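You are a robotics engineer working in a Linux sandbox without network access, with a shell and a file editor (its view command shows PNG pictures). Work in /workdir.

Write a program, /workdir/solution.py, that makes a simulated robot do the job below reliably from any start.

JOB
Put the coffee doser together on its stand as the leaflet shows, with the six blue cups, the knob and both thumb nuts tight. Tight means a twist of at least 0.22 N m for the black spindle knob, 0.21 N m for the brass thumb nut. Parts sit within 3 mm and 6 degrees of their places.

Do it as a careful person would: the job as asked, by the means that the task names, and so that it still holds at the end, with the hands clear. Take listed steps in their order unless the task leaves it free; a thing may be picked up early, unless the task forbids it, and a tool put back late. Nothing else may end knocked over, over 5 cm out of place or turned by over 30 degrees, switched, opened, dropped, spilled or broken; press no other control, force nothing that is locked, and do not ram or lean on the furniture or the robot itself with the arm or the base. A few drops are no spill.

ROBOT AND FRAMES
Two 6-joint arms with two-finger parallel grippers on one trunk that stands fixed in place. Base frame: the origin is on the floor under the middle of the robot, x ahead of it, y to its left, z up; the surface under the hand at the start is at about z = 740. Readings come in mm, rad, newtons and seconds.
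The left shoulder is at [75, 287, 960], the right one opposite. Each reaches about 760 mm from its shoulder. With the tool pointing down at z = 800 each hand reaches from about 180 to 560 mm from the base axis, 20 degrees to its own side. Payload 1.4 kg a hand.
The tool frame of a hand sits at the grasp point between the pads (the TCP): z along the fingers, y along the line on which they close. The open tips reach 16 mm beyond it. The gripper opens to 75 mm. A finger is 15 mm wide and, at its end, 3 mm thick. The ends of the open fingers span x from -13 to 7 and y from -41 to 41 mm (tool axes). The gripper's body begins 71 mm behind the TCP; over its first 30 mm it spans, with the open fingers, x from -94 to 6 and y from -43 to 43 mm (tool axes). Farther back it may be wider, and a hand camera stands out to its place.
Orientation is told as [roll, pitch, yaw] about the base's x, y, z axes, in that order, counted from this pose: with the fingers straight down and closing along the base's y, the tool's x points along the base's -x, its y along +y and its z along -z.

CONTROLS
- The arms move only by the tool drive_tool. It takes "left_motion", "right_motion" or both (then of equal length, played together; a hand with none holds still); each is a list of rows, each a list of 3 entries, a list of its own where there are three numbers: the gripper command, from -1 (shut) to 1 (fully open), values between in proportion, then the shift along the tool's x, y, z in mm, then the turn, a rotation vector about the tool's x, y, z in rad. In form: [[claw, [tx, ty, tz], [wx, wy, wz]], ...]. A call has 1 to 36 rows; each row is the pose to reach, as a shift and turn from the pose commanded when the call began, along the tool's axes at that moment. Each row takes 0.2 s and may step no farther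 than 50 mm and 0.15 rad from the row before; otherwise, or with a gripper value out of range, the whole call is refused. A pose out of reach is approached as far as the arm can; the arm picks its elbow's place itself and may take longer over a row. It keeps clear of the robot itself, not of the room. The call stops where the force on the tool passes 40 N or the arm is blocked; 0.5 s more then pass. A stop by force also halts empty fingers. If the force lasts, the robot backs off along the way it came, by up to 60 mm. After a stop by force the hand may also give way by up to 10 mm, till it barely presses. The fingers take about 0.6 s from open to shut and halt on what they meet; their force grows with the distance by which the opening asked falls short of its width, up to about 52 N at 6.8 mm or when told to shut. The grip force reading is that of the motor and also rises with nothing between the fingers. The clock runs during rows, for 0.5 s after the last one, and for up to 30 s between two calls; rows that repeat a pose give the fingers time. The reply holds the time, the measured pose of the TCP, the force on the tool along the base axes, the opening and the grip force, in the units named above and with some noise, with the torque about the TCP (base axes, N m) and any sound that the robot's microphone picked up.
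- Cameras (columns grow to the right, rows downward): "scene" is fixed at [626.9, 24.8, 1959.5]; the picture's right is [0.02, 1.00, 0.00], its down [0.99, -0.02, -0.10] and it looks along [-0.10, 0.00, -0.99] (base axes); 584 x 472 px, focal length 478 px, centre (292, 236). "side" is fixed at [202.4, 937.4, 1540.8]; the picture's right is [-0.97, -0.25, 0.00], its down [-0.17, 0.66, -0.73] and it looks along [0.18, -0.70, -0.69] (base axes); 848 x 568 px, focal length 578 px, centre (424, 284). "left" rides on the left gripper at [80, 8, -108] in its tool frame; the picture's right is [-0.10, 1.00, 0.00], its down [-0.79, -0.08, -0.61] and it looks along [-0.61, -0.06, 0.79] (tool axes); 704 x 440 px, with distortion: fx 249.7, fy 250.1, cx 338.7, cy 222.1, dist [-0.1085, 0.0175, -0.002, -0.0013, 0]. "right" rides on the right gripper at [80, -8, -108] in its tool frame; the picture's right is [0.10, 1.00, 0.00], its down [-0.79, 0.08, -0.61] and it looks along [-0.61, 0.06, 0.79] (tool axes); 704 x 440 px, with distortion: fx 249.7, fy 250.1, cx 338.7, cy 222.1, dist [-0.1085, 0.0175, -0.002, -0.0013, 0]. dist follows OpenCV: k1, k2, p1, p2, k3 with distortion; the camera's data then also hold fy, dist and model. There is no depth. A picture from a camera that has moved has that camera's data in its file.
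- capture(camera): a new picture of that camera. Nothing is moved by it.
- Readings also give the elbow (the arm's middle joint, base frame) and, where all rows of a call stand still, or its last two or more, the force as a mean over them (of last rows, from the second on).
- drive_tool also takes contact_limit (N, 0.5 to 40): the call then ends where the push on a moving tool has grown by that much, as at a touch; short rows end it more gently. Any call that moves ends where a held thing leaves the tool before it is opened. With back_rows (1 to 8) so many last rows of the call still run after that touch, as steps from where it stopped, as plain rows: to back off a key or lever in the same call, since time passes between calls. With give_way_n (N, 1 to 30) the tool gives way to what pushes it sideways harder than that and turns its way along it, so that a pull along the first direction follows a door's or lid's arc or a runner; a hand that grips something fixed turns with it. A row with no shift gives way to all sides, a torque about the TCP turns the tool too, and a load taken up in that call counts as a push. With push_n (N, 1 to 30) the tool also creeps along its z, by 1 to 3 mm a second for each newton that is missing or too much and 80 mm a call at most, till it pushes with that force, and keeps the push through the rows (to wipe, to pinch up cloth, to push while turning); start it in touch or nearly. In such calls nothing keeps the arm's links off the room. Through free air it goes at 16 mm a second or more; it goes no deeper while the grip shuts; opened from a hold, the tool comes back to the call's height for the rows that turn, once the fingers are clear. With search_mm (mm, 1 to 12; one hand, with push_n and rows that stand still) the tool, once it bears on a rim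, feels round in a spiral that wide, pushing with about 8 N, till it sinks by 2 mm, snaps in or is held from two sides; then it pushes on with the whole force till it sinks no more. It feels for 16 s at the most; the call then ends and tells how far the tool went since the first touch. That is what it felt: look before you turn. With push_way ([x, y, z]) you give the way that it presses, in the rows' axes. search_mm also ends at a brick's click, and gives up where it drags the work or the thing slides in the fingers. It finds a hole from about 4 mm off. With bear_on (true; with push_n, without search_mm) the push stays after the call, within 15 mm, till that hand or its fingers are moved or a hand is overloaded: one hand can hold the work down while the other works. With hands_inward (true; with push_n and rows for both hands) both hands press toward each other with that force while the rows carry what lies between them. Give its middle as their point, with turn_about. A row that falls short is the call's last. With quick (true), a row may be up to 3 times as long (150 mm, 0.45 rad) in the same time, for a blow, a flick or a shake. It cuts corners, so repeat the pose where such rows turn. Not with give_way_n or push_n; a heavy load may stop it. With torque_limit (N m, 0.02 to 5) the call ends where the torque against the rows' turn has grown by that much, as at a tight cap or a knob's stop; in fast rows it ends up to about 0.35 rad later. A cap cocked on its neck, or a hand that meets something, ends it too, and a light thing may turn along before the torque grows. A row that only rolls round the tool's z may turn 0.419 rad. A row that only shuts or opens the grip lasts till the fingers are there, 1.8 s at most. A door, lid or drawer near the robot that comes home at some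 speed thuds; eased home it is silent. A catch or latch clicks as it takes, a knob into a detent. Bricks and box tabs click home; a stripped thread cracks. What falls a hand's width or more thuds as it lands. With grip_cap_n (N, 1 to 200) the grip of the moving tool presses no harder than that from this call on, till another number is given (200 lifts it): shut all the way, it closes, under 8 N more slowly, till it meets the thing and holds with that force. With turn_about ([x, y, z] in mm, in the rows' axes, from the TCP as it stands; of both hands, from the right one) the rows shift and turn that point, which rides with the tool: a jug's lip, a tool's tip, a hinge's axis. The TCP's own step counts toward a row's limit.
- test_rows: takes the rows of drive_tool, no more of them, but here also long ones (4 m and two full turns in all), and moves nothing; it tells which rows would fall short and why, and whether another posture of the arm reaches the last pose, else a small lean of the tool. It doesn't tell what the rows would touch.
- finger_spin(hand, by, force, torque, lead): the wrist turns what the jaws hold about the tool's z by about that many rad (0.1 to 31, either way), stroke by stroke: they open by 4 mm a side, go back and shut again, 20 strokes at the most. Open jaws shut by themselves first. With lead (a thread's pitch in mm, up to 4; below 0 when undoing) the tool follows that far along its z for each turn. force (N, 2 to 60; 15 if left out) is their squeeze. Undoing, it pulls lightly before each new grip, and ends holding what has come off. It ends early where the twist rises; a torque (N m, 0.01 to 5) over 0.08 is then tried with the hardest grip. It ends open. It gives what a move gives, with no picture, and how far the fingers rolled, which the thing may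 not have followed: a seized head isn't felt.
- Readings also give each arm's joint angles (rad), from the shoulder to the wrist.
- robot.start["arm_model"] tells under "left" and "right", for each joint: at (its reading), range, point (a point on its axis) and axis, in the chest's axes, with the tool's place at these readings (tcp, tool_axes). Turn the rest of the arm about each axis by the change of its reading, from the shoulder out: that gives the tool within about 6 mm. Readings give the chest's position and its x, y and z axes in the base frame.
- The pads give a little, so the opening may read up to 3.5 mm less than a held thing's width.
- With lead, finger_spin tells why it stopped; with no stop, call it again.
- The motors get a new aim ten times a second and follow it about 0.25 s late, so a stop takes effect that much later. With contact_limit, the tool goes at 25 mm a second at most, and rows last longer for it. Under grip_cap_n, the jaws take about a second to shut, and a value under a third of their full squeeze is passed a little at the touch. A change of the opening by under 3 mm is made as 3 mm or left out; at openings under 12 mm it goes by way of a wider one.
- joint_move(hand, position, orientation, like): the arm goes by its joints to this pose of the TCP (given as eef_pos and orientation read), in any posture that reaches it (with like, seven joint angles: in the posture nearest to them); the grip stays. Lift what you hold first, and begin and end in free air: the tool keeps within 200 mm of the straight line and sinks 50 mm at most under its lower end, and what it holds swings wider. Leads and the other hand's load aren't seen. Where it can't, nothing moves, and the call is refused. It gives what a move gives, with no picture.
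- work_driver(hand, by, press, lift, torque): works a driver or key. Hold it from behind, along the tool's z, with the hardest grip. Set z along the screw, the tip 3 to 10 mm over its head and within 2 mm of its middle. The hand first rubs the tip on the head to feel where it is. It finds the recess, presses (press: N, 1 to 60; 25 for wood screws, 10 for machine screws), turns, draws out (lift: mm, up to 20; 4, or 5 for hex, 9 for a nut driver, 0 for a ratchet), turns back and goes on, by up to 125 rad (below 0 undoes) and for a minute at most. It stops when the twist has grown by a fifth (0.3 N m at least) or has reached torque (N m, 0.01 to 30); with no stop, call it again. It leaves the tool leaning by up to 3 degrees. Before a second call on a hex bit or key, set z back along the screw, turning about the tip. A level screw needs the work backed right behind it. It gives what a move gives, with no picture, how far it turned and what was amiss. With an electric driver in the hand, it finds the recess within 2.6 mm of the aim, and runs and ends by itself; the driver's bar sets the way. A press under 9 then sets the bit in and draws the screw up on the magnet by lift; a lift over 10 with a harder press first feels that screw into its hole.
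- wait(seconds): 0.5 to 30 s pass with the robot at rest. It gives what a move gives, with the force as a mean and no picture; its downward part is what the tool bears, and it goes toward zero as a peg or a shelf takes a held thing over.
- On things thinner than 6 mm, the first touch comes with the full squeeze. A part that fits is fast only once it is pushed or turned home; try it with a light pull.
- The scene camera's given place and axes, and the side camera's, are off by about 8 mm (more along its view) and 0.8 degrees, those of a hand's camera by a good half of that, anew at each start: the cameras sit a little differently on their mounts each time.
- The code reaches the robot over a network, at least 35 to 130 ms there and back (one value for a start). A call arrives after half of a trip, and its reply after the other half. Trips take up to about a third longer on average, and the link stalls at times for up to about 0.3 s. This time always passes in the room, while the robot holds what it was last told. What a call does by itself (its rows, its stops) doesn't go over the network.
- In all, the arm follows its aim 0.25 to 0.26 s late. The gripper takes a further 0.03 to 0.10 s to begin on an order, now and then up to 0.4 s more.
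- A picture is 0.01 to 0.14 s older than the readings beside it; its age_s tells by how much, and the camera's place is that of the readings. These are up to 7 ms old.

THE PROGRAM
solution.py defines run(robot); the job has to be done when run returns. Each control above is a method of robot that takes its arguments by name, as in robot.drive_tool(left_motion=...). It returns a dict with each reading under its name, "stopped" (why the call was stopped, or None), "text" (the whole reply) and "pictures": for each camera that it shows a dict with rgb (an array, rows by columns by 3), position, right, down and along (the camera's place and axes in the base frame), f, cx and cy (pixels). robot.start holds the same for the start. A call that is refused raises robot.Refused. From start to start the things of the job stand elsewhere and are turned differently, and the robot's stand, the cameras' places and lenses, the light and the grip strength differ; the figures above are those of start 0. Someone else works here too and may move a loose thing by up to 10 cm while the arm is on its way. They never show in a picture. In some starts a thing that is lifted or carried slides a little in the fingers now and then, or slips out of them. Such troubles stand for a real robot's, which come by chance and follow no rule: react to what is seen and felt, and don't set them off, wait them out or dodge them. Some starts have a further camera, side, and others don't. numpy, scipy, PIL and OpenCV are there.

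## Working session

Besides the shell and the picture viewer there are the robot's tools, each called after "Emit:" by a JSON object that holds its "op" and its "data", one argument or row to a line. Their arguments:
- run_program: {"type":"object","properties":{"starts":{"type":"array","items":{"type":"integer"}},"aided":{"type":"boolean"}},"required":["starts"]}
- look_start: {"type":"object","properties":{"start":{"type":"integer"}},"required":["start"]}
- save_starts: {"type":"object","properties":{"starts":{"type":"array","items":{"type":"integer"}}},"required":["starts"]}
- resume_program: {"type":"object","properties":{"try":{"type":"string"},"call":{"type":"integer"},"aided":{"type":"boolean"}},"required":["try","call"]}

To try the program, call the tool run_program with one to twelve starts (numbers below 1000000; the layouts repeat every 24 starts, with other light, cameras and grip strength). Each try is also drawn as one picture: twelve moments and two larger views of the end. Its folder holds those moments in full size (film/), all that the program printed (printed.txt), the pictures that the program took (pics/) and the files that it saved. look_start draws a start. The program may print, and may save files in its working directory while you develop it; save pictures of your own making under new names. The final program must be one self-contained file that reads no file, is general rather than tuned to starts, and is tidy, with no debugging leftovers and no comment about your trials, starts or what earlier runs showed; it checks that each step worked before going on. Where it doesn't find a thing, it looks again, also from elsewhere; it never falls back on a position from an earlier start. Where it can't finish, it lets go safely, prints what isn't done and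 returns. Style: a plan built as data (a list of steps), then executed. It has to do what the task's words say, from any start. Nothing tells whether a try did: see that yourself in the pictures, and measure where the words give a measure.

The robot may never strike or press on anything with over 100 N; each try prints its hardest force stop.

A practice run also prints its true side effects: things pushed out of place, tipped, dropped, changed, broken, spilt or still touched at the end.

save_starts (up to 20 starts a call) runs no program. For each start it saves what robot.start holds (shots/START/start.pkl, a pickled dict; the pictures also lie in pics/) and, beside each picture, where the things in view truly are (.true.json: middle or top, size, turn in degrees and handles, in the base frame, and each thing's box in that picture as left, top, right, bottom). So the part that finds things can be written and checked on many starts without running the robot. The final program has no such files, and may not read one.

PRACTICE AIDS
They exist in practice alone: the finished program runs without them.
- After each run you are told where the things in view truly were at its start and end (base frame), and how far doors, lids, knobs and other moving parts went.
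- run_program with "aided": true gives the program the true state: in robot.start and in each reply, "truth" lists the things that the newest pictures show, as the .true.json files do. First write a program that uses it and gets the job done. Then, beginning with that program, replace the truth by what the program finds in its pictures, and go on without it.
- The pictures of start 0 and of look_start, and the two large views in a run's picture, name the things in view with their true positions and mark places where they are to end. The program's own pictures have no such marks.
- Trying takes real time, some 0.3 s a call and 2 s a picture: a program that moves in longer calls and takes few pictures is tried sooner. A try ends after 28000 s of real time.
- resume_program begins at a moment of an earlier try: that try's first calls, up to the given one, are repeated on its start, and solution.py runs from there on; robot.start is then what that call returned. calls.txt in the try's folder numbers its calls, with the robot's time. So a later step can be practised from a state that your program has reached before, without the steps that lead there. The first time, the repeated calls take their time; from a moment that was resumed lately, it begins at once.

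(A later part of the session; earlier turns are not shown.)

```bash
cd /workdir; cat src/e_arm.py src/f_bench.py
```

```text
# ---------------------------------------------------------------- one arm

OPEN = 75.0
FRICTION = np.array([7.4, 13.0, 8.0, 8.0, 9.2, 7.0]) * 1e-3       # how far each joint trails its command
PLAY = np.array([2.4, 0, 0, 0, 1.2, 0]) * 1e-3                    # how far its reading runs ahead of it
STIFFNESS = np.array([80.0, 80.0, 80.0, 40.0, 10.0, 10.0])        # N m / rad
MID_POSTURE = np.array([0, 0.7, 1.2, 1.0, 1.57, 0])
# What may differ between read and true pose: the joints' zeros, sag and gain, the tool's seat and the shoulder's.
FLAW_SIZES = np.r_[[0.04] * 6, [0.01] * 6, [0.01] * 6, 3, 3, 3, [0.01] * 3, 15, 15, 4, 0.008, 0.008, 0.02]


class Trouble(Exception):
    """A step went wrong in a way that a new attempt may mend."""


def gravity(side, q, load):
    """The torque that the arm's weight and its load put on each joint."""
    tool, points, axes = chain(side, q)
    centres = [(points[..., k, :] + points[..., k + 1, :]) / 2 for k in (1, 2, 3)]
    centres += [origin(tool) - 110 * tool[..., :3, 2] - 35 * tool[..., :3, 0], origin(tool)]
    torque = 0
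    for centre, mass, last in zip(centres, (1.5, 1.0, 0.7, 0.9, load), (1, 2, 3, 5, 5)):
        lever = np.cross(centre[..., None, :] - points, -UP * 9.81e-3 * mass)
        torque = torque + (axes * lever).sum(-1) * (np.arange(6) <= last)
    return torque


def flawed(side, q, load, flaws):
    """The tool's true pose at these readings."""
    zero, sag, gain, seat, base = np.moveaxis(flaws.reshape(flaws.shape[:-1] + (5, 6)), -2, 0)
    tool = chain(side, q + zero + sag * gravity(side, q, load) + gain * (q - MID_POSTURE))[0]
    mount = shift(*shoulder(side))
    return twisted(mount, base) @ inv(mount) @ tool @ twisted(np.eye(4), seat)


def eased(count):
    """Shares of a way for so many rows, with a soft start and a softer end."""
    u = np.arange(1, count + 1) / count
    return np.clip(u + (np.sin(np.pi * u) * 0.15 - np.sin(2 * np.pi * u) * 0.07), 0, 1)


class Arm:
    """Moves one arm by true poses: it learns how its readings err and makes up for the joints' friction."""

    def __init__(self, robot, hand):
        self.robot, self.hand, self.side = robot, hand, SIDE[hand]
        self.flaws, self.flaw_doubt = np.zeros(30), np.diag(FLAW_SIZES ** 2)
        self.sightings, self.latest = [], None
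        self.mount = nominal_mount(self.side)
        self.opening, self.load, self.held, self.hold, self.least_gap = OPEN, 0.0, None, None, 0.0
        self.bias, self.drag = np.zeros(6), np.zeros(6)
        self.aim = self.q = np.delete(robot.start[hand + '_joint angles'], 2)
        self.read(robot.start)

    def read(self, reply):
        q = np.delete(reply[self.hand + '_joint angles'], 2)
        position = origin(chain(self.side, q)[0])
        J = jacobian(self.side, q, position)[:3]
        q = q + np.linalg.solve(J.T @ J + 1.2e5 * np.eye(6), J.T @ (reply[self.hand + '_eef_pos'] - position))
        pulled = np.abs(self.aim - q) > 0.002
        self.q = np.where(pulled, q - PLAY * np.sign(self.aim - q), np.clip(self.q, q - PLAY, q + PLAY))
        self.gap = reply[self.hand + '_finger_gap']
        self.reply, self.reading = reply, q

    # ---- read and true poses

    def pose_at(self, q):
        T = flawed(self.side, q, self.load, self.flaws)
        if self.latest is None:
            return T
        seen_at, rest = self.latest
        return twisted(T, rest * np.exp(-(norm(q - seen_at)[..., None] / 0.8) ** 2))

    def pose(self):
        return self.pose_at(self.q)

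    def skeleton(self):
        """Points along the middle of the arm and the hand."""
        tool, joints, _ = chain(self.side, self.q)
        corners = [*joints[1:5], *apply(tool, [(-44, 0, -90), (0, 0, -20)])]
        return np.vstack([segment(a, b, 30)[0] for a, b in zip(corners, corners[1:])] + [origin(tool @ self.mount)])

    def joints_for(self, T):
        read = T
        for _ in range(4):
            q = solve_joints(self.side, read)
            read = chain(self.side, q)[0] @ inv(self.pose_at(q)) @ T
        return solve_joints(self.side, read)

    def true_joints(self, q):
        T = self.pose_at(q)
        T[..., :3, 3] = origin(chain(self.side, q)[0])
        return solve_joints(self.side, T)

    def margin(self, q):
        return np.minimum(joint_margin(q), joint_margin(self.true_joints(q)))

    def camera_model(self, q, load):
        """The camera's pose at these readings, and how it changes with each flaw."""
        T = flawed(self.side, q, load, self.flaws) @ self.mount
        nudged = flawed(self.side, q, load, self.flaws + np.diag(FLAW_SIZES * 1e-3)) @ self.mount
        return T, between(T, nudged).T / (FLAW_SIZES * 1e-3)

    def camera_doubt(self):
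        J = self.camera_model(self.q, self.load)[1]
        return J @ self.flaw_doubt @ J.T + spread(0.8, 0.8, 0.8, 0.004, 0.004, 0.004)

    def learn(self, camera, information):
        """Fits the arm's flaws anew, with one more picture that tells where its camera truly is."""
        scatter = spread(0.5, 0.5, 0.5, 0.002, 0.002, 0.002)
        self.sightings.append((self.q, self.load, camera, information @ np.linalg.inv(np.eye(6) + scatter @ information)))
        for _ in range(3 if len(self.sightings) < 8 else 1):
            H, b = np.diag(FLAW_SIZES ** -2.0), -self.flaws / FLAW_SIZES ** 2
            for q, load, seen, weight in self.sightings:
                T, J = self.camera_model(q, load)
                miss = between(T, seen)
                if len(self.sightings) > 7:
                    weight = weight / max(1.0, miss @ weight @ miss / 20)
                H, b = H + J.T @ weight @ J, b + J.T @ weight @ miss
            self.flaw_doubt = np.linalg.inv(H)
            self.flaws = self.flaws + self.flaw_doubt @ b
        self.latest = self.q, between(flawed(self.side, self.q, self.load, self.flaws), camera @ inv(self.mount))

    # ---- moving

    def command(self, control, aim, opening, **arguments):
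        """Calls one of the robot's controls, which is to leave the arm with this aim, and checks the reply."""
        try:
            reply = control(**arguments)
        except self.robot.Refused as refusal:
            raise Trouble(f'a move of the {self.hand} arm was refused: {refusal}')
        self.aim, self.opening = np.array(aim), opening
        self.read(reply)
        if reply['stopped'] or 'out of reach' in reply['text']:
            self.aim = self.reading
            raise Trouble(f'the {self.hand} arm was stopped: {reply["stopped"] or "out of reach"}')
        if self.held and not self.grips():
            raise Trouble(f'the {self.held.name} has slipped out')

    def send(self, aims, openings, **options):
        """Commands the joints through these angles, a row each."""
        for i in range(0, len(aims), 36):
            rows = inv(chain(self.side, self.aim)[0]) @ chain(self.side, np.array(aims[i:i + 36]))[0]
            motion = [[float(np.clip(2 * opening / OPEN - 1, -1, 1)), twist[:3].tolist(), twist[3:].tolist()]
                      for opening, twist in zip(openings[i:], between(np.eye(4), rows))]
            self.command(self.robot.drive_tool, aims[i:i + 36][-1], openings[i:i + 36][-1],
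                         **{self.hand + '_motion': motion}, **options)

    def grips(self):
        return self.gap > self.least_gap

    def set_fingers(self, opening):
        self.send([self.aim] * 3, [opening] * 3)

    def rest(self, seconds):
        self.read(self.robot.wait(seconds=seconds))

    def anchor(self):
        """Commands the last aim outright, since a stop leaves the robot's own aim unknown.  Only for free air."""
        T = chain(self.side, self.aim)[0]
        self.command(self.robot.joint_move, self.aim, self.opening, hand=self.hand, position=origin(T).tolist(),
                     orientation=Rotation.from_matrix((T @ DOWN)[:3, :3]).as_euler('xyz').tolist(),
                     like=list(self.reply[self.hand + '_joint angles']))

    def give(self, q, wrench):
        """How far beyond these angles the joints must be commanded to bear the load and exert the wrench."""
        J = jacobian(self.side, q, origin(chain(self.side, q)[0]))
        wrench = (np.asarray(wrench, float) + np.r_[UP * 9.81 * self.load, 0, 0, 0]) * [1e-3, 1e-3, 1e-3, 1, 1, 1]
        return self.bias + (wrench[..., None, :] @ J)[..., 0, :] / STIFFNESS

    def drive(self, path, opening=None, wrench=None, rest=2, **options):
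        """Sets the fingers, then takes the joints along the path of readings, commanding each ahead by its friction.

        `wrench` is what the tool is to exert; without one it is taken to move through free air.  Where the elbow's
        true angle parts from its reading, as near full stretch, the arm goes slowly so that the hand keeps its way."""
        path, start = np.array(path), self.q
        opening = self.opening if opening is None else opening
        aims, before, last = [self.aim] * (opening != self.opening), self.q, self.aim
        stops = np.vstack([start, path])
        drifts = np.abs(np.diff((self.true_joints(stops) - stops)[:, 2]))
        for q, give, drift in zip(path, self.give(path, np.zeros(6) if wrench is None else wrench), drifts):
            self.drag = np.clip(self.drag + (q - before) / 0.002, -1, 1)
            aim = np.clip(q + give + FRICTION * self.drag, JOINT_LOW, JOINT_HIGH)
            step = between(chain(self.side, last)[0], chain(self.side, aim)[0])
            count = int(max(norm(step[:3]) / 45, norm(step[3:]) / 0.14, drift / 0.01)) + 1
            aims += [last + (aim - last) * (k + 1) / count for k in range(count)]
            before, last = q, aim
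        self.send(aims + [last] * rest, [opening] * (len(aims) + rest), **options)
        DEBUG.drive(self, start, path, wrench)  #dbg
        if wrench is None:
            self.bias = self.bias + 0.3 * np.clip(path[-1] - self.q, -0.02, 0.02) * (np.abs(self.q - start) > 0.01)

    def line(self, goal, speed=20.0, start=None):
        """The path of readings along a straight line, at about `speed` mm a row."""
        start = self.pose() if start is None else start
        way = between(start, goal)
        count = int(max(norm(way[:3]), 300 * norm(way[3:])) / speed) + 2
        return self.joints_for(twisted(start, eased(count)[:, None] * way))

    def settle(self, goal, point, within=0.5, tries=8):
        """Nudges the joints, the wrist's most of all, till a point of the tool is where `goal` has it."""
        target = apply(goal, [point])[0]
        weights = np.array([1, 1, 0.3, 40, 40, 40]) ** 2
        for i in range(tries + 1):
            pose = self.pose()
            at = apply(pose, [point])[0]
            miss = np.r_[target - at, between(pose, goal)[3:]]
            if i == tries or (norm(miss[:2]) < within and abs(miss[2]) < 3 * within and norm(miss[3:]) < 0.015):
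                return norm(miss[:2])
            J = jacobian(self.side, self.q, at)
            best = None
            for moving in ([3], [4], [3, 4], [3, 4, 5], [0, 3, 4, 5], [2, 3, 4, 5], [1, 2, 3, 4, 5], [0, 1, 2, 3, 4, 5]):
                step = np.zeros(6)
                step[moving] = np.linalg.solve((J[:, moving].T * weights) @ J[:, moving], (J[:, moving].T * weights) @ miss)
                cost = weights @ (J @ step - miss) ** 2 + (weights @ (0.002 * J[:, moving]) ** 2).sum()
                if best is None or cost < best[0]:
                    best = cost, step
            step, lag = best[1], self.aim - self.q - self.give(self.q, np.zeros(6))
            way = np.sign(step) * (np.abs(step) > 0.0008)
            slack = np.clip(0.75 * FRICTION - way * lag, 0, 1.75 * FRICTION)
            aim = np.where(way == 0, self.aim, self.aim + step + way * slack)
            self.drag = np.where(way == 0, self.drag, way)
            self.send([aim] * 2, [self.opening] * 2)


# ---------------------------------------------------------------- looking at the bench

WORK_AREA = (150, 860, -620, 690)
SURE = {'stand': 1.2, 'leaflet': 1.0, 'holder': 1.75, 'hopper': 1.5}     # scores from which these count as seen
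CLEAR, FAIR, FAINT = 2.35, 1.6, 1.1                                      # scores for how well a thing shows
DOUBTS = {'loose': spread(3, 3, 0, 0, 0, 0.04), 'placed': spread(0.4, 0.4, 0.3, 0.003, 0.003, 0.02),
          'held': spread(0.8, 0.8, 0.8, 0.015, 0.015, 0.02)}
SLIDE = spread(5, 0.5, 5, 0.01, 0.1, 0.01)
ASTRAY = spread(10, 10, 10, 0.035, 0.035, 0.02)
Fit = namedtuple('Fit', 'quality camera poses support information')


class Bench:
    """What is known of the things on the table, and the ways of finding it out."""

    def __init__(self, robot):
        self.robot, self.things, self.table_colours = robot, [Thing('trunk', np.eye(4))], {}
        self.arms = [Arm(robot, hand) for hand in SIDE]
        self.denied = []

    def all(self, name, state=None):
        return [thing for thing in self.things if thing.name == name and state in (None, thing.state)]

    def one(self, name):
        return self.all(name)[0]

    def others(self, thing):
        return [other for other in self.things if other is not thing]

    def denials(self, thing):
        """How often a hand's camera has failed to show such a thing at that place."""
        return sum(other.name == thing.name and norm(origin(other.pose - thing.pose)) < 20 for other in self.denied)

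    def picture(self, camera):
        view = View(self.robot.capture(camera=camera)['pictures'][camera])
        if camera not in self.table_colours:
            self.table_colours[camera] = view.measure_table(self.things)
        view.table_colour = self.table_colours[camera]
        return view

    # ---- the scene camera

    def overview(self):
        """A picture of the scene, with the camera's pose fitted to the known things."""
        view = self.picture('scene')
        known = [thing for thing in self.things if thing.name in GRIPS or thing.name == 'stand']
        adjust(view, known, {}, spread(4, 4, 4, 0.004, 0.004, 0.004), (2, 1.5, 1, 1))
        return view

    def find(self, view, name, spots, count=1):
        """Up to so many such things that the picture shows on the table, besides the known ones."""
        things, rest, yaws = self.things, shift(z=TABLE), [0.0]
        if name == 'leaflet':
            rest, yaws = rest @ turn(0, np.pi / 2), np.arange(-12, 13, 3) * DEG
        elif name == 'stand':
            yaws = np.arange(-8, 9, 4) * DEG
        elif name == 'bridge':
            yaws = np.arange(0, 180, 6) * DEG
        elif name == 'hopper':
            things = [thing for thing in things if thing.name != 'holder']
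        found = search(view, name, rest, spots, yaws, things, 3 if name == 'hopper' else count)
        if name == 'hopper':
            hints = found + search(view, 'holder', rest, spots, yaws, things, 3)
            found += [self.hopper_in_holder(view, origin(hint.pose), things) for _, hint in hints]
        if name in TOPPLED and sum(score > CLEAR for score, _ in found) < count:
            lying = search(view, name, toppled(name), spots[::2], np.arange(0, 360, 20) * DEG, things, count)
            found += [(score - 0.3, thing) for _, rough in lying for score, thing in search_near(view, rough, things)]
        needed = SURE.get(name, 1.8)
        if view.mount is not None:
            found, needed = [(np.nan_to_num(self.shows(view, thing)), thing) for _, thing in found], CLEAR
        found = apart([(score - 0.3 * self.denials(thing), thing) for score, thing in found], things)
        print('   find', name, [(round(float(s), 2), origin(t.pose).round(1).tolist(), round(tilt_of(t.pose) / DEG)) for s, t in found[:count]])  #dbg
        return [thing for score, thing in found[:count] if score > needed]

    def hopper_in_holder(self, view, place, things):
        """The hopper and the holder under it show only dimly, so they are scored together."""
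        hopper = Thing('hopper', shift(*place[:2], TABLE + 6))
        score = polish(view, hopper, things, False)
        holder = Thing('holder', shift(*origin(hopper.pose)[:2], TABLE))
        return score + min(polish(view, holder, things, False), 1.4) - 0.8, hopper

    def missing(self):
        """How many things of each kind have yet to be found."""
        return {name: kind.count - len(self.all(name)) for name, kind in KINDS.items() if kind.count > len(self.all(name))}

    def take_stock(self, view, area=WORK_AREA):
        for name, count in self.missing().items():
            self.things += self.find(view, name, grid(*area, 7 if name in ('bridge', 'leaflet') else 4), count)

    def gone(self, view):
        """The loose things that have left their places, of those that the arms don't hide from the scene camera."""
        eye, links, gone = origin(view.pose), np.vstack([arm.skeleton() for arm in self.arms]), []
        for thing in self.things:
            if thing.state == 'loose' and norm(np.cross(unit(thing.middle() - eye), links - eye)).min() > 60 + thing.size:
                probe = Thing(thing.name, thing.pose)
                score = polish(view, probe, self.others(thing), False)
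                if score < 0.6 * thing.score - 0.1 or norm(probe.middle() - thing.middle()) > 8:
                    print('   gone', thing.name, origin(thing.pose), round(score, 2), origin(probe.pose))  #dbg
                    gone.append(thing)
                else:
                    thing.score = score
        return gone

    def survey(self):
        """Forgets the things that are gone, and looks for them anew."""
        view = self.overview()
        for thing in self.gone(view):
            self.things.remove(thing)
        self.take_stock(view)
        self.gone(view)         # notes how well each thing shows

    # ---- the hands' cameras

    def hand_view(self, arm):
        view = self.picture(arm.hand)
        view.mount, view.gap, view.pose = arm.mount, arm.gap, arm.pose() @ arm.mount
        return view

    def shows(self, view, thing, instead_of=None):
        """How clearly the picture shows the thing where it is thought to be; NaN if too little of it is in sight."""
        things = self.others(instead_of or thing)
        if len(visible_edges(view, thing, things)[0]) < 0.3 * len(visible_edges(view, thing, None)[0]) + 4:
            return np.nan
        found = share(adjust(view, [thing], {}, STILL, (1,), things)[0], [thing])
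        score = likeness(view, thing, np.zeros((1, 3)), things)[0] + 3 * found
        if score < 2.6: print('   shows', thing.name, round(score, 2), round(found, 2))  #dbg
        return score

    def seek_near(self, view, thing):
        """How clearly the picture shows the thing, which is moved a little if it shows much better so."""
        score, things = self.shows(view, thing), [other for other in self.others(thing) if other.name != 'holder']
        if score < CLEAR:
            for _, probe in search_near(view, thing, things):
                better = self.shows(view, probe, thing)
                if better > max(score + 0.3, FAIR):
                    print('   shifted', between(thing.pose, probe.pose))  #dbg
                    thing.pose, score = probe.pose, better
        return score

    def search_for(self, view, thing, pivot, doubt):
        """Moves the thing about the pivot, within a wide covariance, if the picture shows it clearly better so."""
        things, fits = self.others(thing), []
        for move in (np.eye(4), lock_on(view, [thing], pivot, doubt, things)):
            probe = Thing(thing.name, move @ thing.pose)
            support = adjust(view, [probe], {probe: DOUBTS['held']}, STILL, (2, 1.5, 1, 1), things)[0]
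            fits.append((share(support, [probe]), probe.pose))
        moved = between(pivot, fits[1][1] @ inv(fits[0][1]) @ pivot)
        print('   slide', fits[0][0], fits[1][0], between(fits[0][1], fits[1][1]) * [1, 1, 1, 1e3, 1e3, 1e3]) if fits[1][0] > fits[0][0] + 0.03 else 0  #dbg
        if fits[1][0] > fits[0][0] + 0.06 + 0.02 * min(moved @ np.linalg.solve(doubt + DOUBTS['held'], moved), 10):
            print('   SLID')  #dbg
            thing.pose = fits[1][1]

    def follow_slide(self, arm, view):
        """Finds the held thing anew if it has slid between the pads."""
        tool = view.pose @ inv(arm.mount)
        axes = np.kron(np.eye(2), tool[:3, :3])
        arm.held.pose = tool @ inv(arm.hold)
        self.search_for(view, arm.held, tool, axes @ SLIDE @ axes.T)
        arm.hold = inv(arm.held.pose) @ tool

    def fit_view(self, arm, view, doubts, doubt):
        """Fits the camera and the things near it to the picture, and leaves all as it was."""
        camera = view.pose
        near = [thing for thing in self.things if thing.name not in ('leaflet', 'trunk', 'holder')
                and norm(thing.middle() - origin(camera)) < 330 + 2 * thing.size]
        doubts = {**{thing: DOUBTS[thing.state] for thing in near if thing.state in DOUBTS}, **doubts}
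        before = {thing: thing.pose for thing in near}
        if doubt[3:, 3:].trace() > 0.02 ** 2:
            view.pose = inv(lock_on(view, [thing for thing in near if thing is not arm.held], camera, doubt)) @ camera
        if arm.held:
            arm.held.pose = view.pose @ inv(arm.mount) @ inv(arm.hold)
        support, information = adjust(view, near, doubts, doubt, others=[t for t in self.things if t not in near])
        firm = [thing for thing in near if thing.state in ('fixed', 'placed') and thing in support]
        quality = share(support, firm) if sum(len(support[thing]) for thing in firm) > 80 else None
        fit = Fit(quality, view.pose, {thing: thing.pose for thing in support}, support, information)
        view.pose = camera
        for thing in near:
            thing.pose = before[thing]
        return fit

    def look(self, arm, doubts=None, view=None):
        """Takes a picture with the hand's camera and learns from it the hand's pose and those of the things in sight."""
        for patient in (True, False):
            view, doubt = view or self.hand_view(arm), arm.camera_doubt()
            if arm.held:
                self.follow_slide(arm, view)
            fit = self.fit_view(arm, view, doubts or {}, doubt)
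            if fit.quality is not None and fit.quality < 0.55:
                wide = self.fit_view(arm, view, doubts or {}, doubt + ASTRAY)
                print('   wide', fit.quality, wide.quality)  #dbg
                fit = wide if (wide.quality or 0) > fit.quality + 0.06 else fit
            surprise = between(view.pose, fit.camera)
            if not patient or surprise @ np.linalg.solve(doubt + ASTRAY / 16, surprise) < 16:
                break
            print('   surprise', surprise * [1, 1, 1, 1e3, 1e3, 1e3])  #dbg
            arm.rest(3.0)
            view = None
        predicted = view.pose  #dbg
        view.pose, view.support = fit.camera, fit.support
        seen = [thing for thing in fit.poses if share(fit.support, [thing]) > (0.3 if thing.name == 'hopper' else 0.4)]
        for thing in seen:
            thing.pose = fit.poses[thing]
        if arm.held in seen:
            arm.hold = inv(arm.held.pose) @ view.pose @ inv(arm.mount)
        if any(thing is not arm.held for thing in seen):
            arm.learn(view.pose, fit.information)
        DEBUG.look(self, arm, view, predicted)  #dbg
        return view
```

```bash
cd /workdir; cat src/g_planner.py src/h_skills.py
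```

```text
# ---------------------------------------------------------------- keeping clear of things

TAUT = 0.45                                 # the elbow's angle at the longest reach that is used
BERTH = {'trunk': 18, 'leaflet': 10}        # these are known less well, so they are given more room


@lru_cache
def hand_surfaces(step):
    return (np.vstack([hull.surface(step) for hull in FINGER]), np.vstack([hull.surface(2.5 * step) for hull in BODY]),
            CAMERA_CASE.surface(2 * step))


def hand_cloud(arm, opening, step):
    """Points on the hand in its tool frame, and the room that each of them needs."""
    finger, body, case = hand_surfaces(step)
    stalk = segment(apply(arm.mount, [(0, 0, -14)])[0], (0, 0, -150), 10)[0]
    points = np.vstack([apply(f, finger) for f in finger_frames(opening)] + [body, stalk, apply(arm.mount, case)])
    return points, np.r_[np.tile(3 * ramp(finger[:, 2], -10, -50), 2), [3] * len(body), [6] * len(stalk), [1] * len(case)]


def clearance(arm, q, opening, things, step=4.0, carried=None):
    """How near the arm comes to the table and to each of the things at each of these readings, up to 20 mm."""
    points, room = hand_cloud(arm, opening, step)
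    if carried is not None:
        points, room = np.vstack([points, carried]), np.r_[room, np.zeros(len(carried))]
    tool = arm.pose_at(q)
    read, joints, _ = chain(arm.side, q)
    shares = np.linspace(0, 1, 4)[:, None]
    links = [joints[:, k, None] + shares * (joints[:, k + 1, None] - joints[:, k, None]) * 0.8 ** (k == 2) for k in (2, 3)]
    points = np.concatenate([apply(tool, points), apply(tool @ inv(read), np.concatenate(links, 1))], 1)
    room = np.r_[room, [45] * 8]
    low, high = points.min(0) - room[:, None], points.max(0) + room[:, None]
    gaps = [(points[..., 2] - TABLE - room).min(1)]
    for thing in things:
        extra = BERTH.get(thing.name, 0)
        body = apply(thing.pose, skin(thing.name))
        start, end = body.min(0) - 22 - extra, body.max(0) + 22 + extra
        some = np.flatnonzero(((high > start) & (low < end)).all(1))
        P, needs = points[:, some], room[some, None]
        poses, which = np.nonzero(((P > start - needs) & (P < end + needs)).all(2))
        P, gap = thing.local(P[poses, which]), np.full(len(q), 20.0)
        P[:, 2] = np.where(P[:, 2] > thing.low, np.maximum(P[:, 2], thing.waist), P[:, 2])
        np.minimum.at(gap, poses, np.min([solid.distance(P) for solid in thing.solids], 0) - needs[which, 0] - extra)
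        gaps.append(gap)
    return np.array(gaps).T


def gaps_along(arm, path, things):
    """The clearance of the arm and its load from where it is along a path of readings."""
    carried = apply(inv(arm.hold), skin(arm.held.name)) if arm.held else None
    things = [thing for thing in things if thing is not arm.held]
    return clearance(arm, np.vstack([arm.q, path]), max(arm.gap, arm.opening), things, 8.0, carried)


def within_reach(arm, T, bend=0.6):
    """The pose, drawn toward the shoulder till the elbow is bent so much and all joints are within their limits."""
    inward = unit((shoulder(arm.side) - origin(T)) * [1, 1, 0])
    poses = shift(*(np.arange(0, 400, 4)[:, None] * inward).T) @ T
    q = arm.joints_for(poses)
    return poses[((np.minimum(q, arm.true_joints(q))[:, 2] > bend) & (arm.margin(q) > 0.01)).argmax()]


def way_up(arm, height, things):
    """A path of readings that lifts the hand so far: straight up, or at a slant if something is in the way."""
    ways = [UP] + [unit([x, y, z]) for z in (1.5, 0.3) for x, y in ring(1, 8)]
    paths = []
    for way in ways:
        path = arm.line(within_reach(arm, shift(*height * way) @ arm.pose(), TAUT), 10)
        gaps = gaps_along(arm, path, things)
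        paths.append((max((np.minimum(gaps[0] - 2, 4) - gaps).max(), 0) + 3 * (way[2] < 1), path))
        if paths[0][0] < 3:
            break
    return min(paths, key=lambda p: p[0])[1]


def route(arm, goal, things):
    """A path of readings to the goal that passes above all things."""
    start, end, routes = arm.pose(), arm.joints_for(goal), []
    hang = 50 if arm.held else 20
    lowest = 0 if norm((origin(goal) - origin(start))[:2]) < 60 else TABLE + 100 + hang
    for height in (lowest, 900, 930, 960, 990, 1020, 1060, 1100):
        tops = [arm.joints_for(within_reach(arm, shift(z=max(height - T[2, 3], 0)) @ T)) if T[2, 3] < height else q
                for T, q in ((start, arm.q), (goal, end))]
        stops = np.array([arm.q, *tops, end])
        ends = between(arm.pose_at(stops[:-1]), arm.pose_at(stops[1:]))
        marks = np.r_[0, np.cumsum(np.maximum(norm(ends[:, :3]), 280 * norm(ends[:, 3:])) + 1e-6)]
        along = marks[-1] * eased(int(marks[-1] / 28) + 3)
        path = np.stack([np.interp(along, marks, joint) for joint in stops.T], 1)
        gaps = gaps_along(arm, np.stack([(np.vstack([arm.q, path[:-1]]) + path) / 2, path], 1).reshape(-1, 6), things)
        away = np.r_[0, np.c_[(np.r_[0, along[:-1]] + along) / 2, along].ravel()][:, None]
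        wanted = np.minimum(np.minimum(gaps[0] - 2 + 0.2 * away, gaps[-1] - 2 + 0.2 * (marks[-1] - away)), 18)
        routes.append((min((gaps - wanted).min(), 1000 * joint_margin(stops[1:3]).min()), path))
        if routes[-1][0] >= 0:
            break
    lack, path = max(routes, key=lambda r: r[0])
    if lack < 0: print('   route lacks', lack)  #dbg
    if lack < -12:
        raise Trouble(f'the {arm.hand} arm has no free way')
    return path


# ---------------------------------------------------------------- choosing grasps

# width: what the pads meet.  tip: the fingertips' height over the part's foot.  top: where the gripped face ends.
# room: how much wider the fingers pass.  mass is in kg.
# spots: the ways to grip, each at x and y on the part, so much higher, and with a roll and an extra yaw in degrees.
Grip = namedtuple('Grip', 'width tip top room mass spots')
Spot = namedtuple('Spot', 'cost x y z roll yaw', defaults=(0,) * 6)


def heights(*extra, yaws=(0,)):
    """Spots round the part's axis: the usual one, and higher ones at a rising cost."""
    return [Spot()] + [Spot((k + 1) ** 2, z=z, yaw=yaw) for k, z in enumerate(extra) for yaw in (yaws if k else (0,))]


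FINE = (0, 3.3, 6.7)
GRIPS = {
    'plate': Grip(26.0, 12.5, 22.0, 9, 0.26, heights()),
    'rotor': Grip(37.8, 14.0, 36.0, 9, 0.33, heights()),
    'cup': Grip(32.8, 17.0, 36.0, 8, 0.02, heights(10, 18)),
    'disc': Grip(31.4, 9.5, 24.0, 9, 0.26, heights()),
    'spacer': Grip(21.2, 20.0, 45.0, 9, 0.02, heights(13)),
    'knob': Grip(39.0, 7.0, 21.0, 11, 0.03, heights(4, 9, yaws=FINE)),
    'bridge': Grip(46.2, 2.5, 12.0, 8, 0.3, [Spot(abs(x) / 25 + abs(roll) / 4, x=x, roll=roll)
                                              for x in (-45, -32, -20, 20) for roll in (-4, 0, 4)]),
    'nut': Grip(27.6, 3.5, 15.0, 10, 0.05, heights(3, 5, yaws=FINE)),
    'hopper': Grip(3.0, 68.0, 84.0, 17, 0.05, [Spot(y=39), Spot(y=-39)]),
    'lid': Grip(22.4, 15.0, 31.0, 10, 0.05, heights(6, 9.5, yaws=FINE)),
}
LEANS = np.array([-32, -24, -14, 8, 16, 23, 30, 35, 40, 44, 47, 50, 52, 53.5, 55, 56.5, 58, 60, 62, 64]) * DEG
YAWS = np.arange(36) * 10 * DEG
Grasp = namedtuple('Grasp', 'cost thing arm hold goal')


@lru_cache
def holds_of(name):
    """The tool's poses in the part's frame, by lean, spot and yaw."""
    grip, poses = GRIPS[name], []
    for lean, (_, x, y, z, roll, yaw) in product(LEANS, grip.spots):
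        R = turn(0, roll * DEG) @ pointing(0, lean)
        lowest = min(apply(R @ finger, [PAD_FRONT, PAD_BACK, TIP])[:, 2].min() for finger in finger_frames(grip.width))
        ahead, aside, _ = apply(R, [(-1, 0, 14.6 - max((grip.top - grip.tip - z) / 2, 4.5))])[0]
        poses.append(turn(2, YAWS + yaw * DEG) @ shift(x - ahead, y - aside, grip.tip + z - lowest) @ R)
    return np.reshape(poses, (len(LEANS), len(grip.spots), len(YAWS), 4, 4))


def hold_costs(arm, name):
    """What each hold costs in itself: infinite where the hand is in the part's way."""
    grip = GRIPS[name]
    costs = ((LEANS[:, None, None] - 20 * DEG) / (25 * DEG)) ** 2 + np.array(grip.spots)[:, :1] + 0 * YAWS
    if name == 'bridge':
        costs[..., np.arange(36) % 18 > 0] = np.inf
    if name != 'hopper':
        points, room = hand_cloud(arm, grip.width + grip.room, 4.0)
        gaps = Thing(name, np.eye(4)).distance(apply(holds_of(name)[:, :, 0], points)) - room
        costs[gaps.min(-1) < 0] = np.inf
    return costs


def reach_costs(arm, tools, rise):
    """What these poses cost the arm if it has to get so much higher too: infinite where it can't."""
    q = arm.joints_for(tools)
    margin = np.minimum(arm.margin(q), arm.margin(arm.joints_for(shift(z=rise) @ tools)) + 0.02)
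    costs = 4 * np.exp(-np.maximum(margin, 0) / 0.12) + 0.5 * q[..., 5] ** 2 + 0.5 * (q[..., 4] - 1.57) ** 2
    return np.where(margin > 0.03, costs, np.inf)


def place_costs(arm, name, pose, things, rise, wanted=True):
    """What each hold costs with the part at this pose: infinite where it is out of reach or hits something."""
    tools, grip = pose @ holds_of(name), GRIPS[name]
    costs = np.where(wanted, reach_costs(arm, tools, rise), np.inf)
    fits = np.isfinite(costs)
    if fits.any():
        near = [thing for thing in things if norm(thing.middle() - origin(pose)) < thing.size + 300]
        gaps = clearance(arm, arm.joints_for(tools[fits]), grip.width + grip.room, near)
        crowding = 4 * np.exp(-gaps[:, 1:] / 3).sum(1) + 2 * np.exp(-gaps[:, 0] / 3) - 3 * np.minimum(gaps.min(1), 0)
        costs[fits] += np.where((gaps > [-2.5] + [0.5] * len(near)).all(1), crowding, np.inf)
    return costs


def pick_costs(bench, part, things):
    """For each arm, what each hold costs with the part where it lies among these things."""
    own = {arm: hold_costs(arm, part.name) for arm in bench.arms}
    things = [thing for thing in things if thing is not part]
    return {arm: own[arm] + place_costs(arm, part.name, part.pose, things, 25, own[arm] < np.inf) for arm in own}


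def least(costs):
    return min(arm_costs.min() for arm_costs in costs.values())


def turned_costs(costs):
    """The costs of the holds for each turn of the part in place."""
    return np.array([np.roll(costs, -k, -1) for k in range(len(YAWS))])


def like_turns(name):
    """For each turn of a part: 0 if it leaves the part looking the same, else infinite."""
    return np.where(np.arange(len(YAWS)) % (round(KINDS[name].period / YAWS[1]) or 1) == 0, 0, np.inf)


def best_grasp(thing, arm, at_start, at_goal, goal, turn_costs):
    """The cheapest hold that serves at both ends, where the part may end turned at these costs."""
    total = at_start + turned_costs(at_goal) + turn_costs[:, None, None, None]
    k, *index = np.unravel_index(total.argmin(), total.shape)
    return Grasp(total.min(), thing, arm, holds_of(thing.name)[tuple(index)], goal @ turn(2, YAWS[k]))


def free_spots(bench, view, thing):
    """Places on the table with room for the part, and what its nearness to other things costs there at each turn."""
    spots = np.vstack([grid(200, 640, -520, 560, 35), origin(thing.pose)[:2]])
    poses = shift(*spots.T, TABLE)[:, None] @ turn(2, YAWS if thing.name == 'bridge' else YAWS[:1])
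    rim = outline(thing.solids, UP * 1e4, thing.size / 5)[0] * [1, 1, 0]
    points = apply(poses, np.vstack([rim, rim / 2, rim + 14 * unit(rim)]) + 2 * UP)
    gaps = np.min([other.distance(points + UP * other.waist * (other.name == 'hopper')).min(-1)
                   for other in bench.others(thing)], 0)
    bare = (view.colour_score('table', view.pixels(points)) > 0.5) | (thing.distance(points) < 12)
    costs = np.where((gaps > 0) & (bare.mean(-1) > 0.95), 3 * np.exp(-gaps / 15), np.inf)
    return [(pose[0], cost + 0 * YAWS) for pose, cost in zip(poses, costs) if np.isfinite(cost).any()]


def best_stopover(bench, thing, at_start, at_goal=None, away=0, ghosts=()):
    """The cheapest way to a place on the table, at least so far away, from which the part can go on in a new hold.

    `at_start` and `at_goal` hold each arm's costs.  `ghosts` are parts that will be there later."""
    name, holds, things = thing.name, holds_of(thing.name), [*bench.others(thing), *ghosts]
    spots = [spot for spot in free_spots(bench, bench.overview(), thing) if norm(origin(spot[0]) - origin(thing.pose)) >= away]

    def plan(pose, turn_costs, at_stop):
        if at_goal:
            turn_costs = turn_costs + np.min([(turned_costs(at_stop[arm]) + at_goal[arm]).min((1, 2, 3)) for arm in at_goal], 0)
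        return min((best_grasp(thing, arm, at_start[arm], at_stop[arm], pose, turn_costs) for arm in at_start), key=cost_of)

    def roughly(spot):
        return plan(*spot, {arm: reach_costs(arm, spot[0] @ holds, 0) for arm in bench.arms}).cost

    plans = [plan(*spot, {arm: place_costs(arm, name, spot[0], things, 30) for arm in bench.arms})
             for spot in sorted(spots, key=roughly)[:6]]
    return min(plans, key=cost_of, default=Grasp(np.inf, thing, None, None, None))


def cost_of(grasp):
    return grasp.cost


# ---------------------------------------------------------------- getting about and getting ready

def parking_pose(arm):
    return shift(*shoulder(arm.side)) @ turn(2, arm.side * 83 * DEG) @ shift(260, 0, 70) @ pointing(0, 12 * DEG)


def parked(arm):
    return norm(origin(arm.pose()) - origin(parking_pose(arm))) < 60


def park(bench, arm):
    if not parked(arm):
        arm.drive(route(arm, parking_pose(arm), bench.things))


def travel(bench, arm, goal):
    for other in bench.arms:
        if other is not arm:
            park(bench, other)
    arm.drive(route(arm, goal, bench.things))


def stand_back(bench):
    """Takes both arms out of the scene camera's way."""
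    for arm in bench.arms:
        park(bench, arm)


def hunt(bench):
    """Looks for what is missing with the scene camera, then with the hands' cameras from over the table."""
    stand_back(bench)
    bench.survey()
    for arm, yaw in product(bench.arms[::-1], (-15, -50, 20)):
        if set(bench.missing()) <= {'leaflet', 'holder'}:
            return
        arm.opening = OPEN
        pose = upright(*shoulder(arm.side), arm.side * yaw * DEG) @ shift(400, 0, 50) @ pointing(0, 12 * DEG)
        travel(bench, arm, within_reach(arm, pose, 0.75))
        x, y, _ = origin(pose)
        bench.take_stock(bench.look(arm), (max(x - 250, 170), x + 380, y - 300, y + 300))


def calibrate(bench, arm):
    """Looks at the stand from several postures, to learn where the camera sits and how the arm's readings err."""
    stand = origin(bench.one('stand').pose)
    towards = np.arctan2(*(stand - shoulder(arm.side))[1::-1])
    for i, (ahead, aside, height, yaw, lean) in enumerate([
            (-30, 0, 250, 0, 12), (-40, 90, 200, -35, 30), (-130, 0, 150, 0, 35), (-40, -90, 200, 35, 30),
            (-150, -120, 130, 50, 8), (-150, 120, 130, -50, 8), (20, 0, 190, 0, 42)]):
        pose = upright(*stand, towards) @ shift(ahead, aside, height) @ pointing(yaw * DEG, lean * DEG)
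        travel(bench, arm, within_reach(arm, pose, 0.75 if i else 0.92))
        view = None
        if i == 0:
            arm.rest(1.5)
            view = bench.hand_view(arm)
            arm.mount = view.mount = find_mount(view, arm.mount)
            view.pose = arm.pose() @ arm.mount
            print('   mount', between(nominal_mount(arm.side), arm.mount) * [1, 1, 1, 1e3, 1e3, 1e3])  #dbg
        view = bench.look(arm, view=view)
        if i == 0:
            bench.table_colours[arm.hand] = view.measure_table(bench.things)


def prepare(bench):
    for arm in bench.arms:
        park(bench, arm)
        arm.anchor()
    bench.survey()
    if not bench.all('stand'):
        raise Trouble('the stand is nowhere to be seen')
    for arm in bench.arms[::-1]:
        calibrate(bench, arm)
    bench.one('trunk').pose = shift(*np.mean([arm.flaws[24:26] for arm in bench.arms], 0))
    hunt(bench)
    DEBUG.save(bench, 'ready')  #dbg
```

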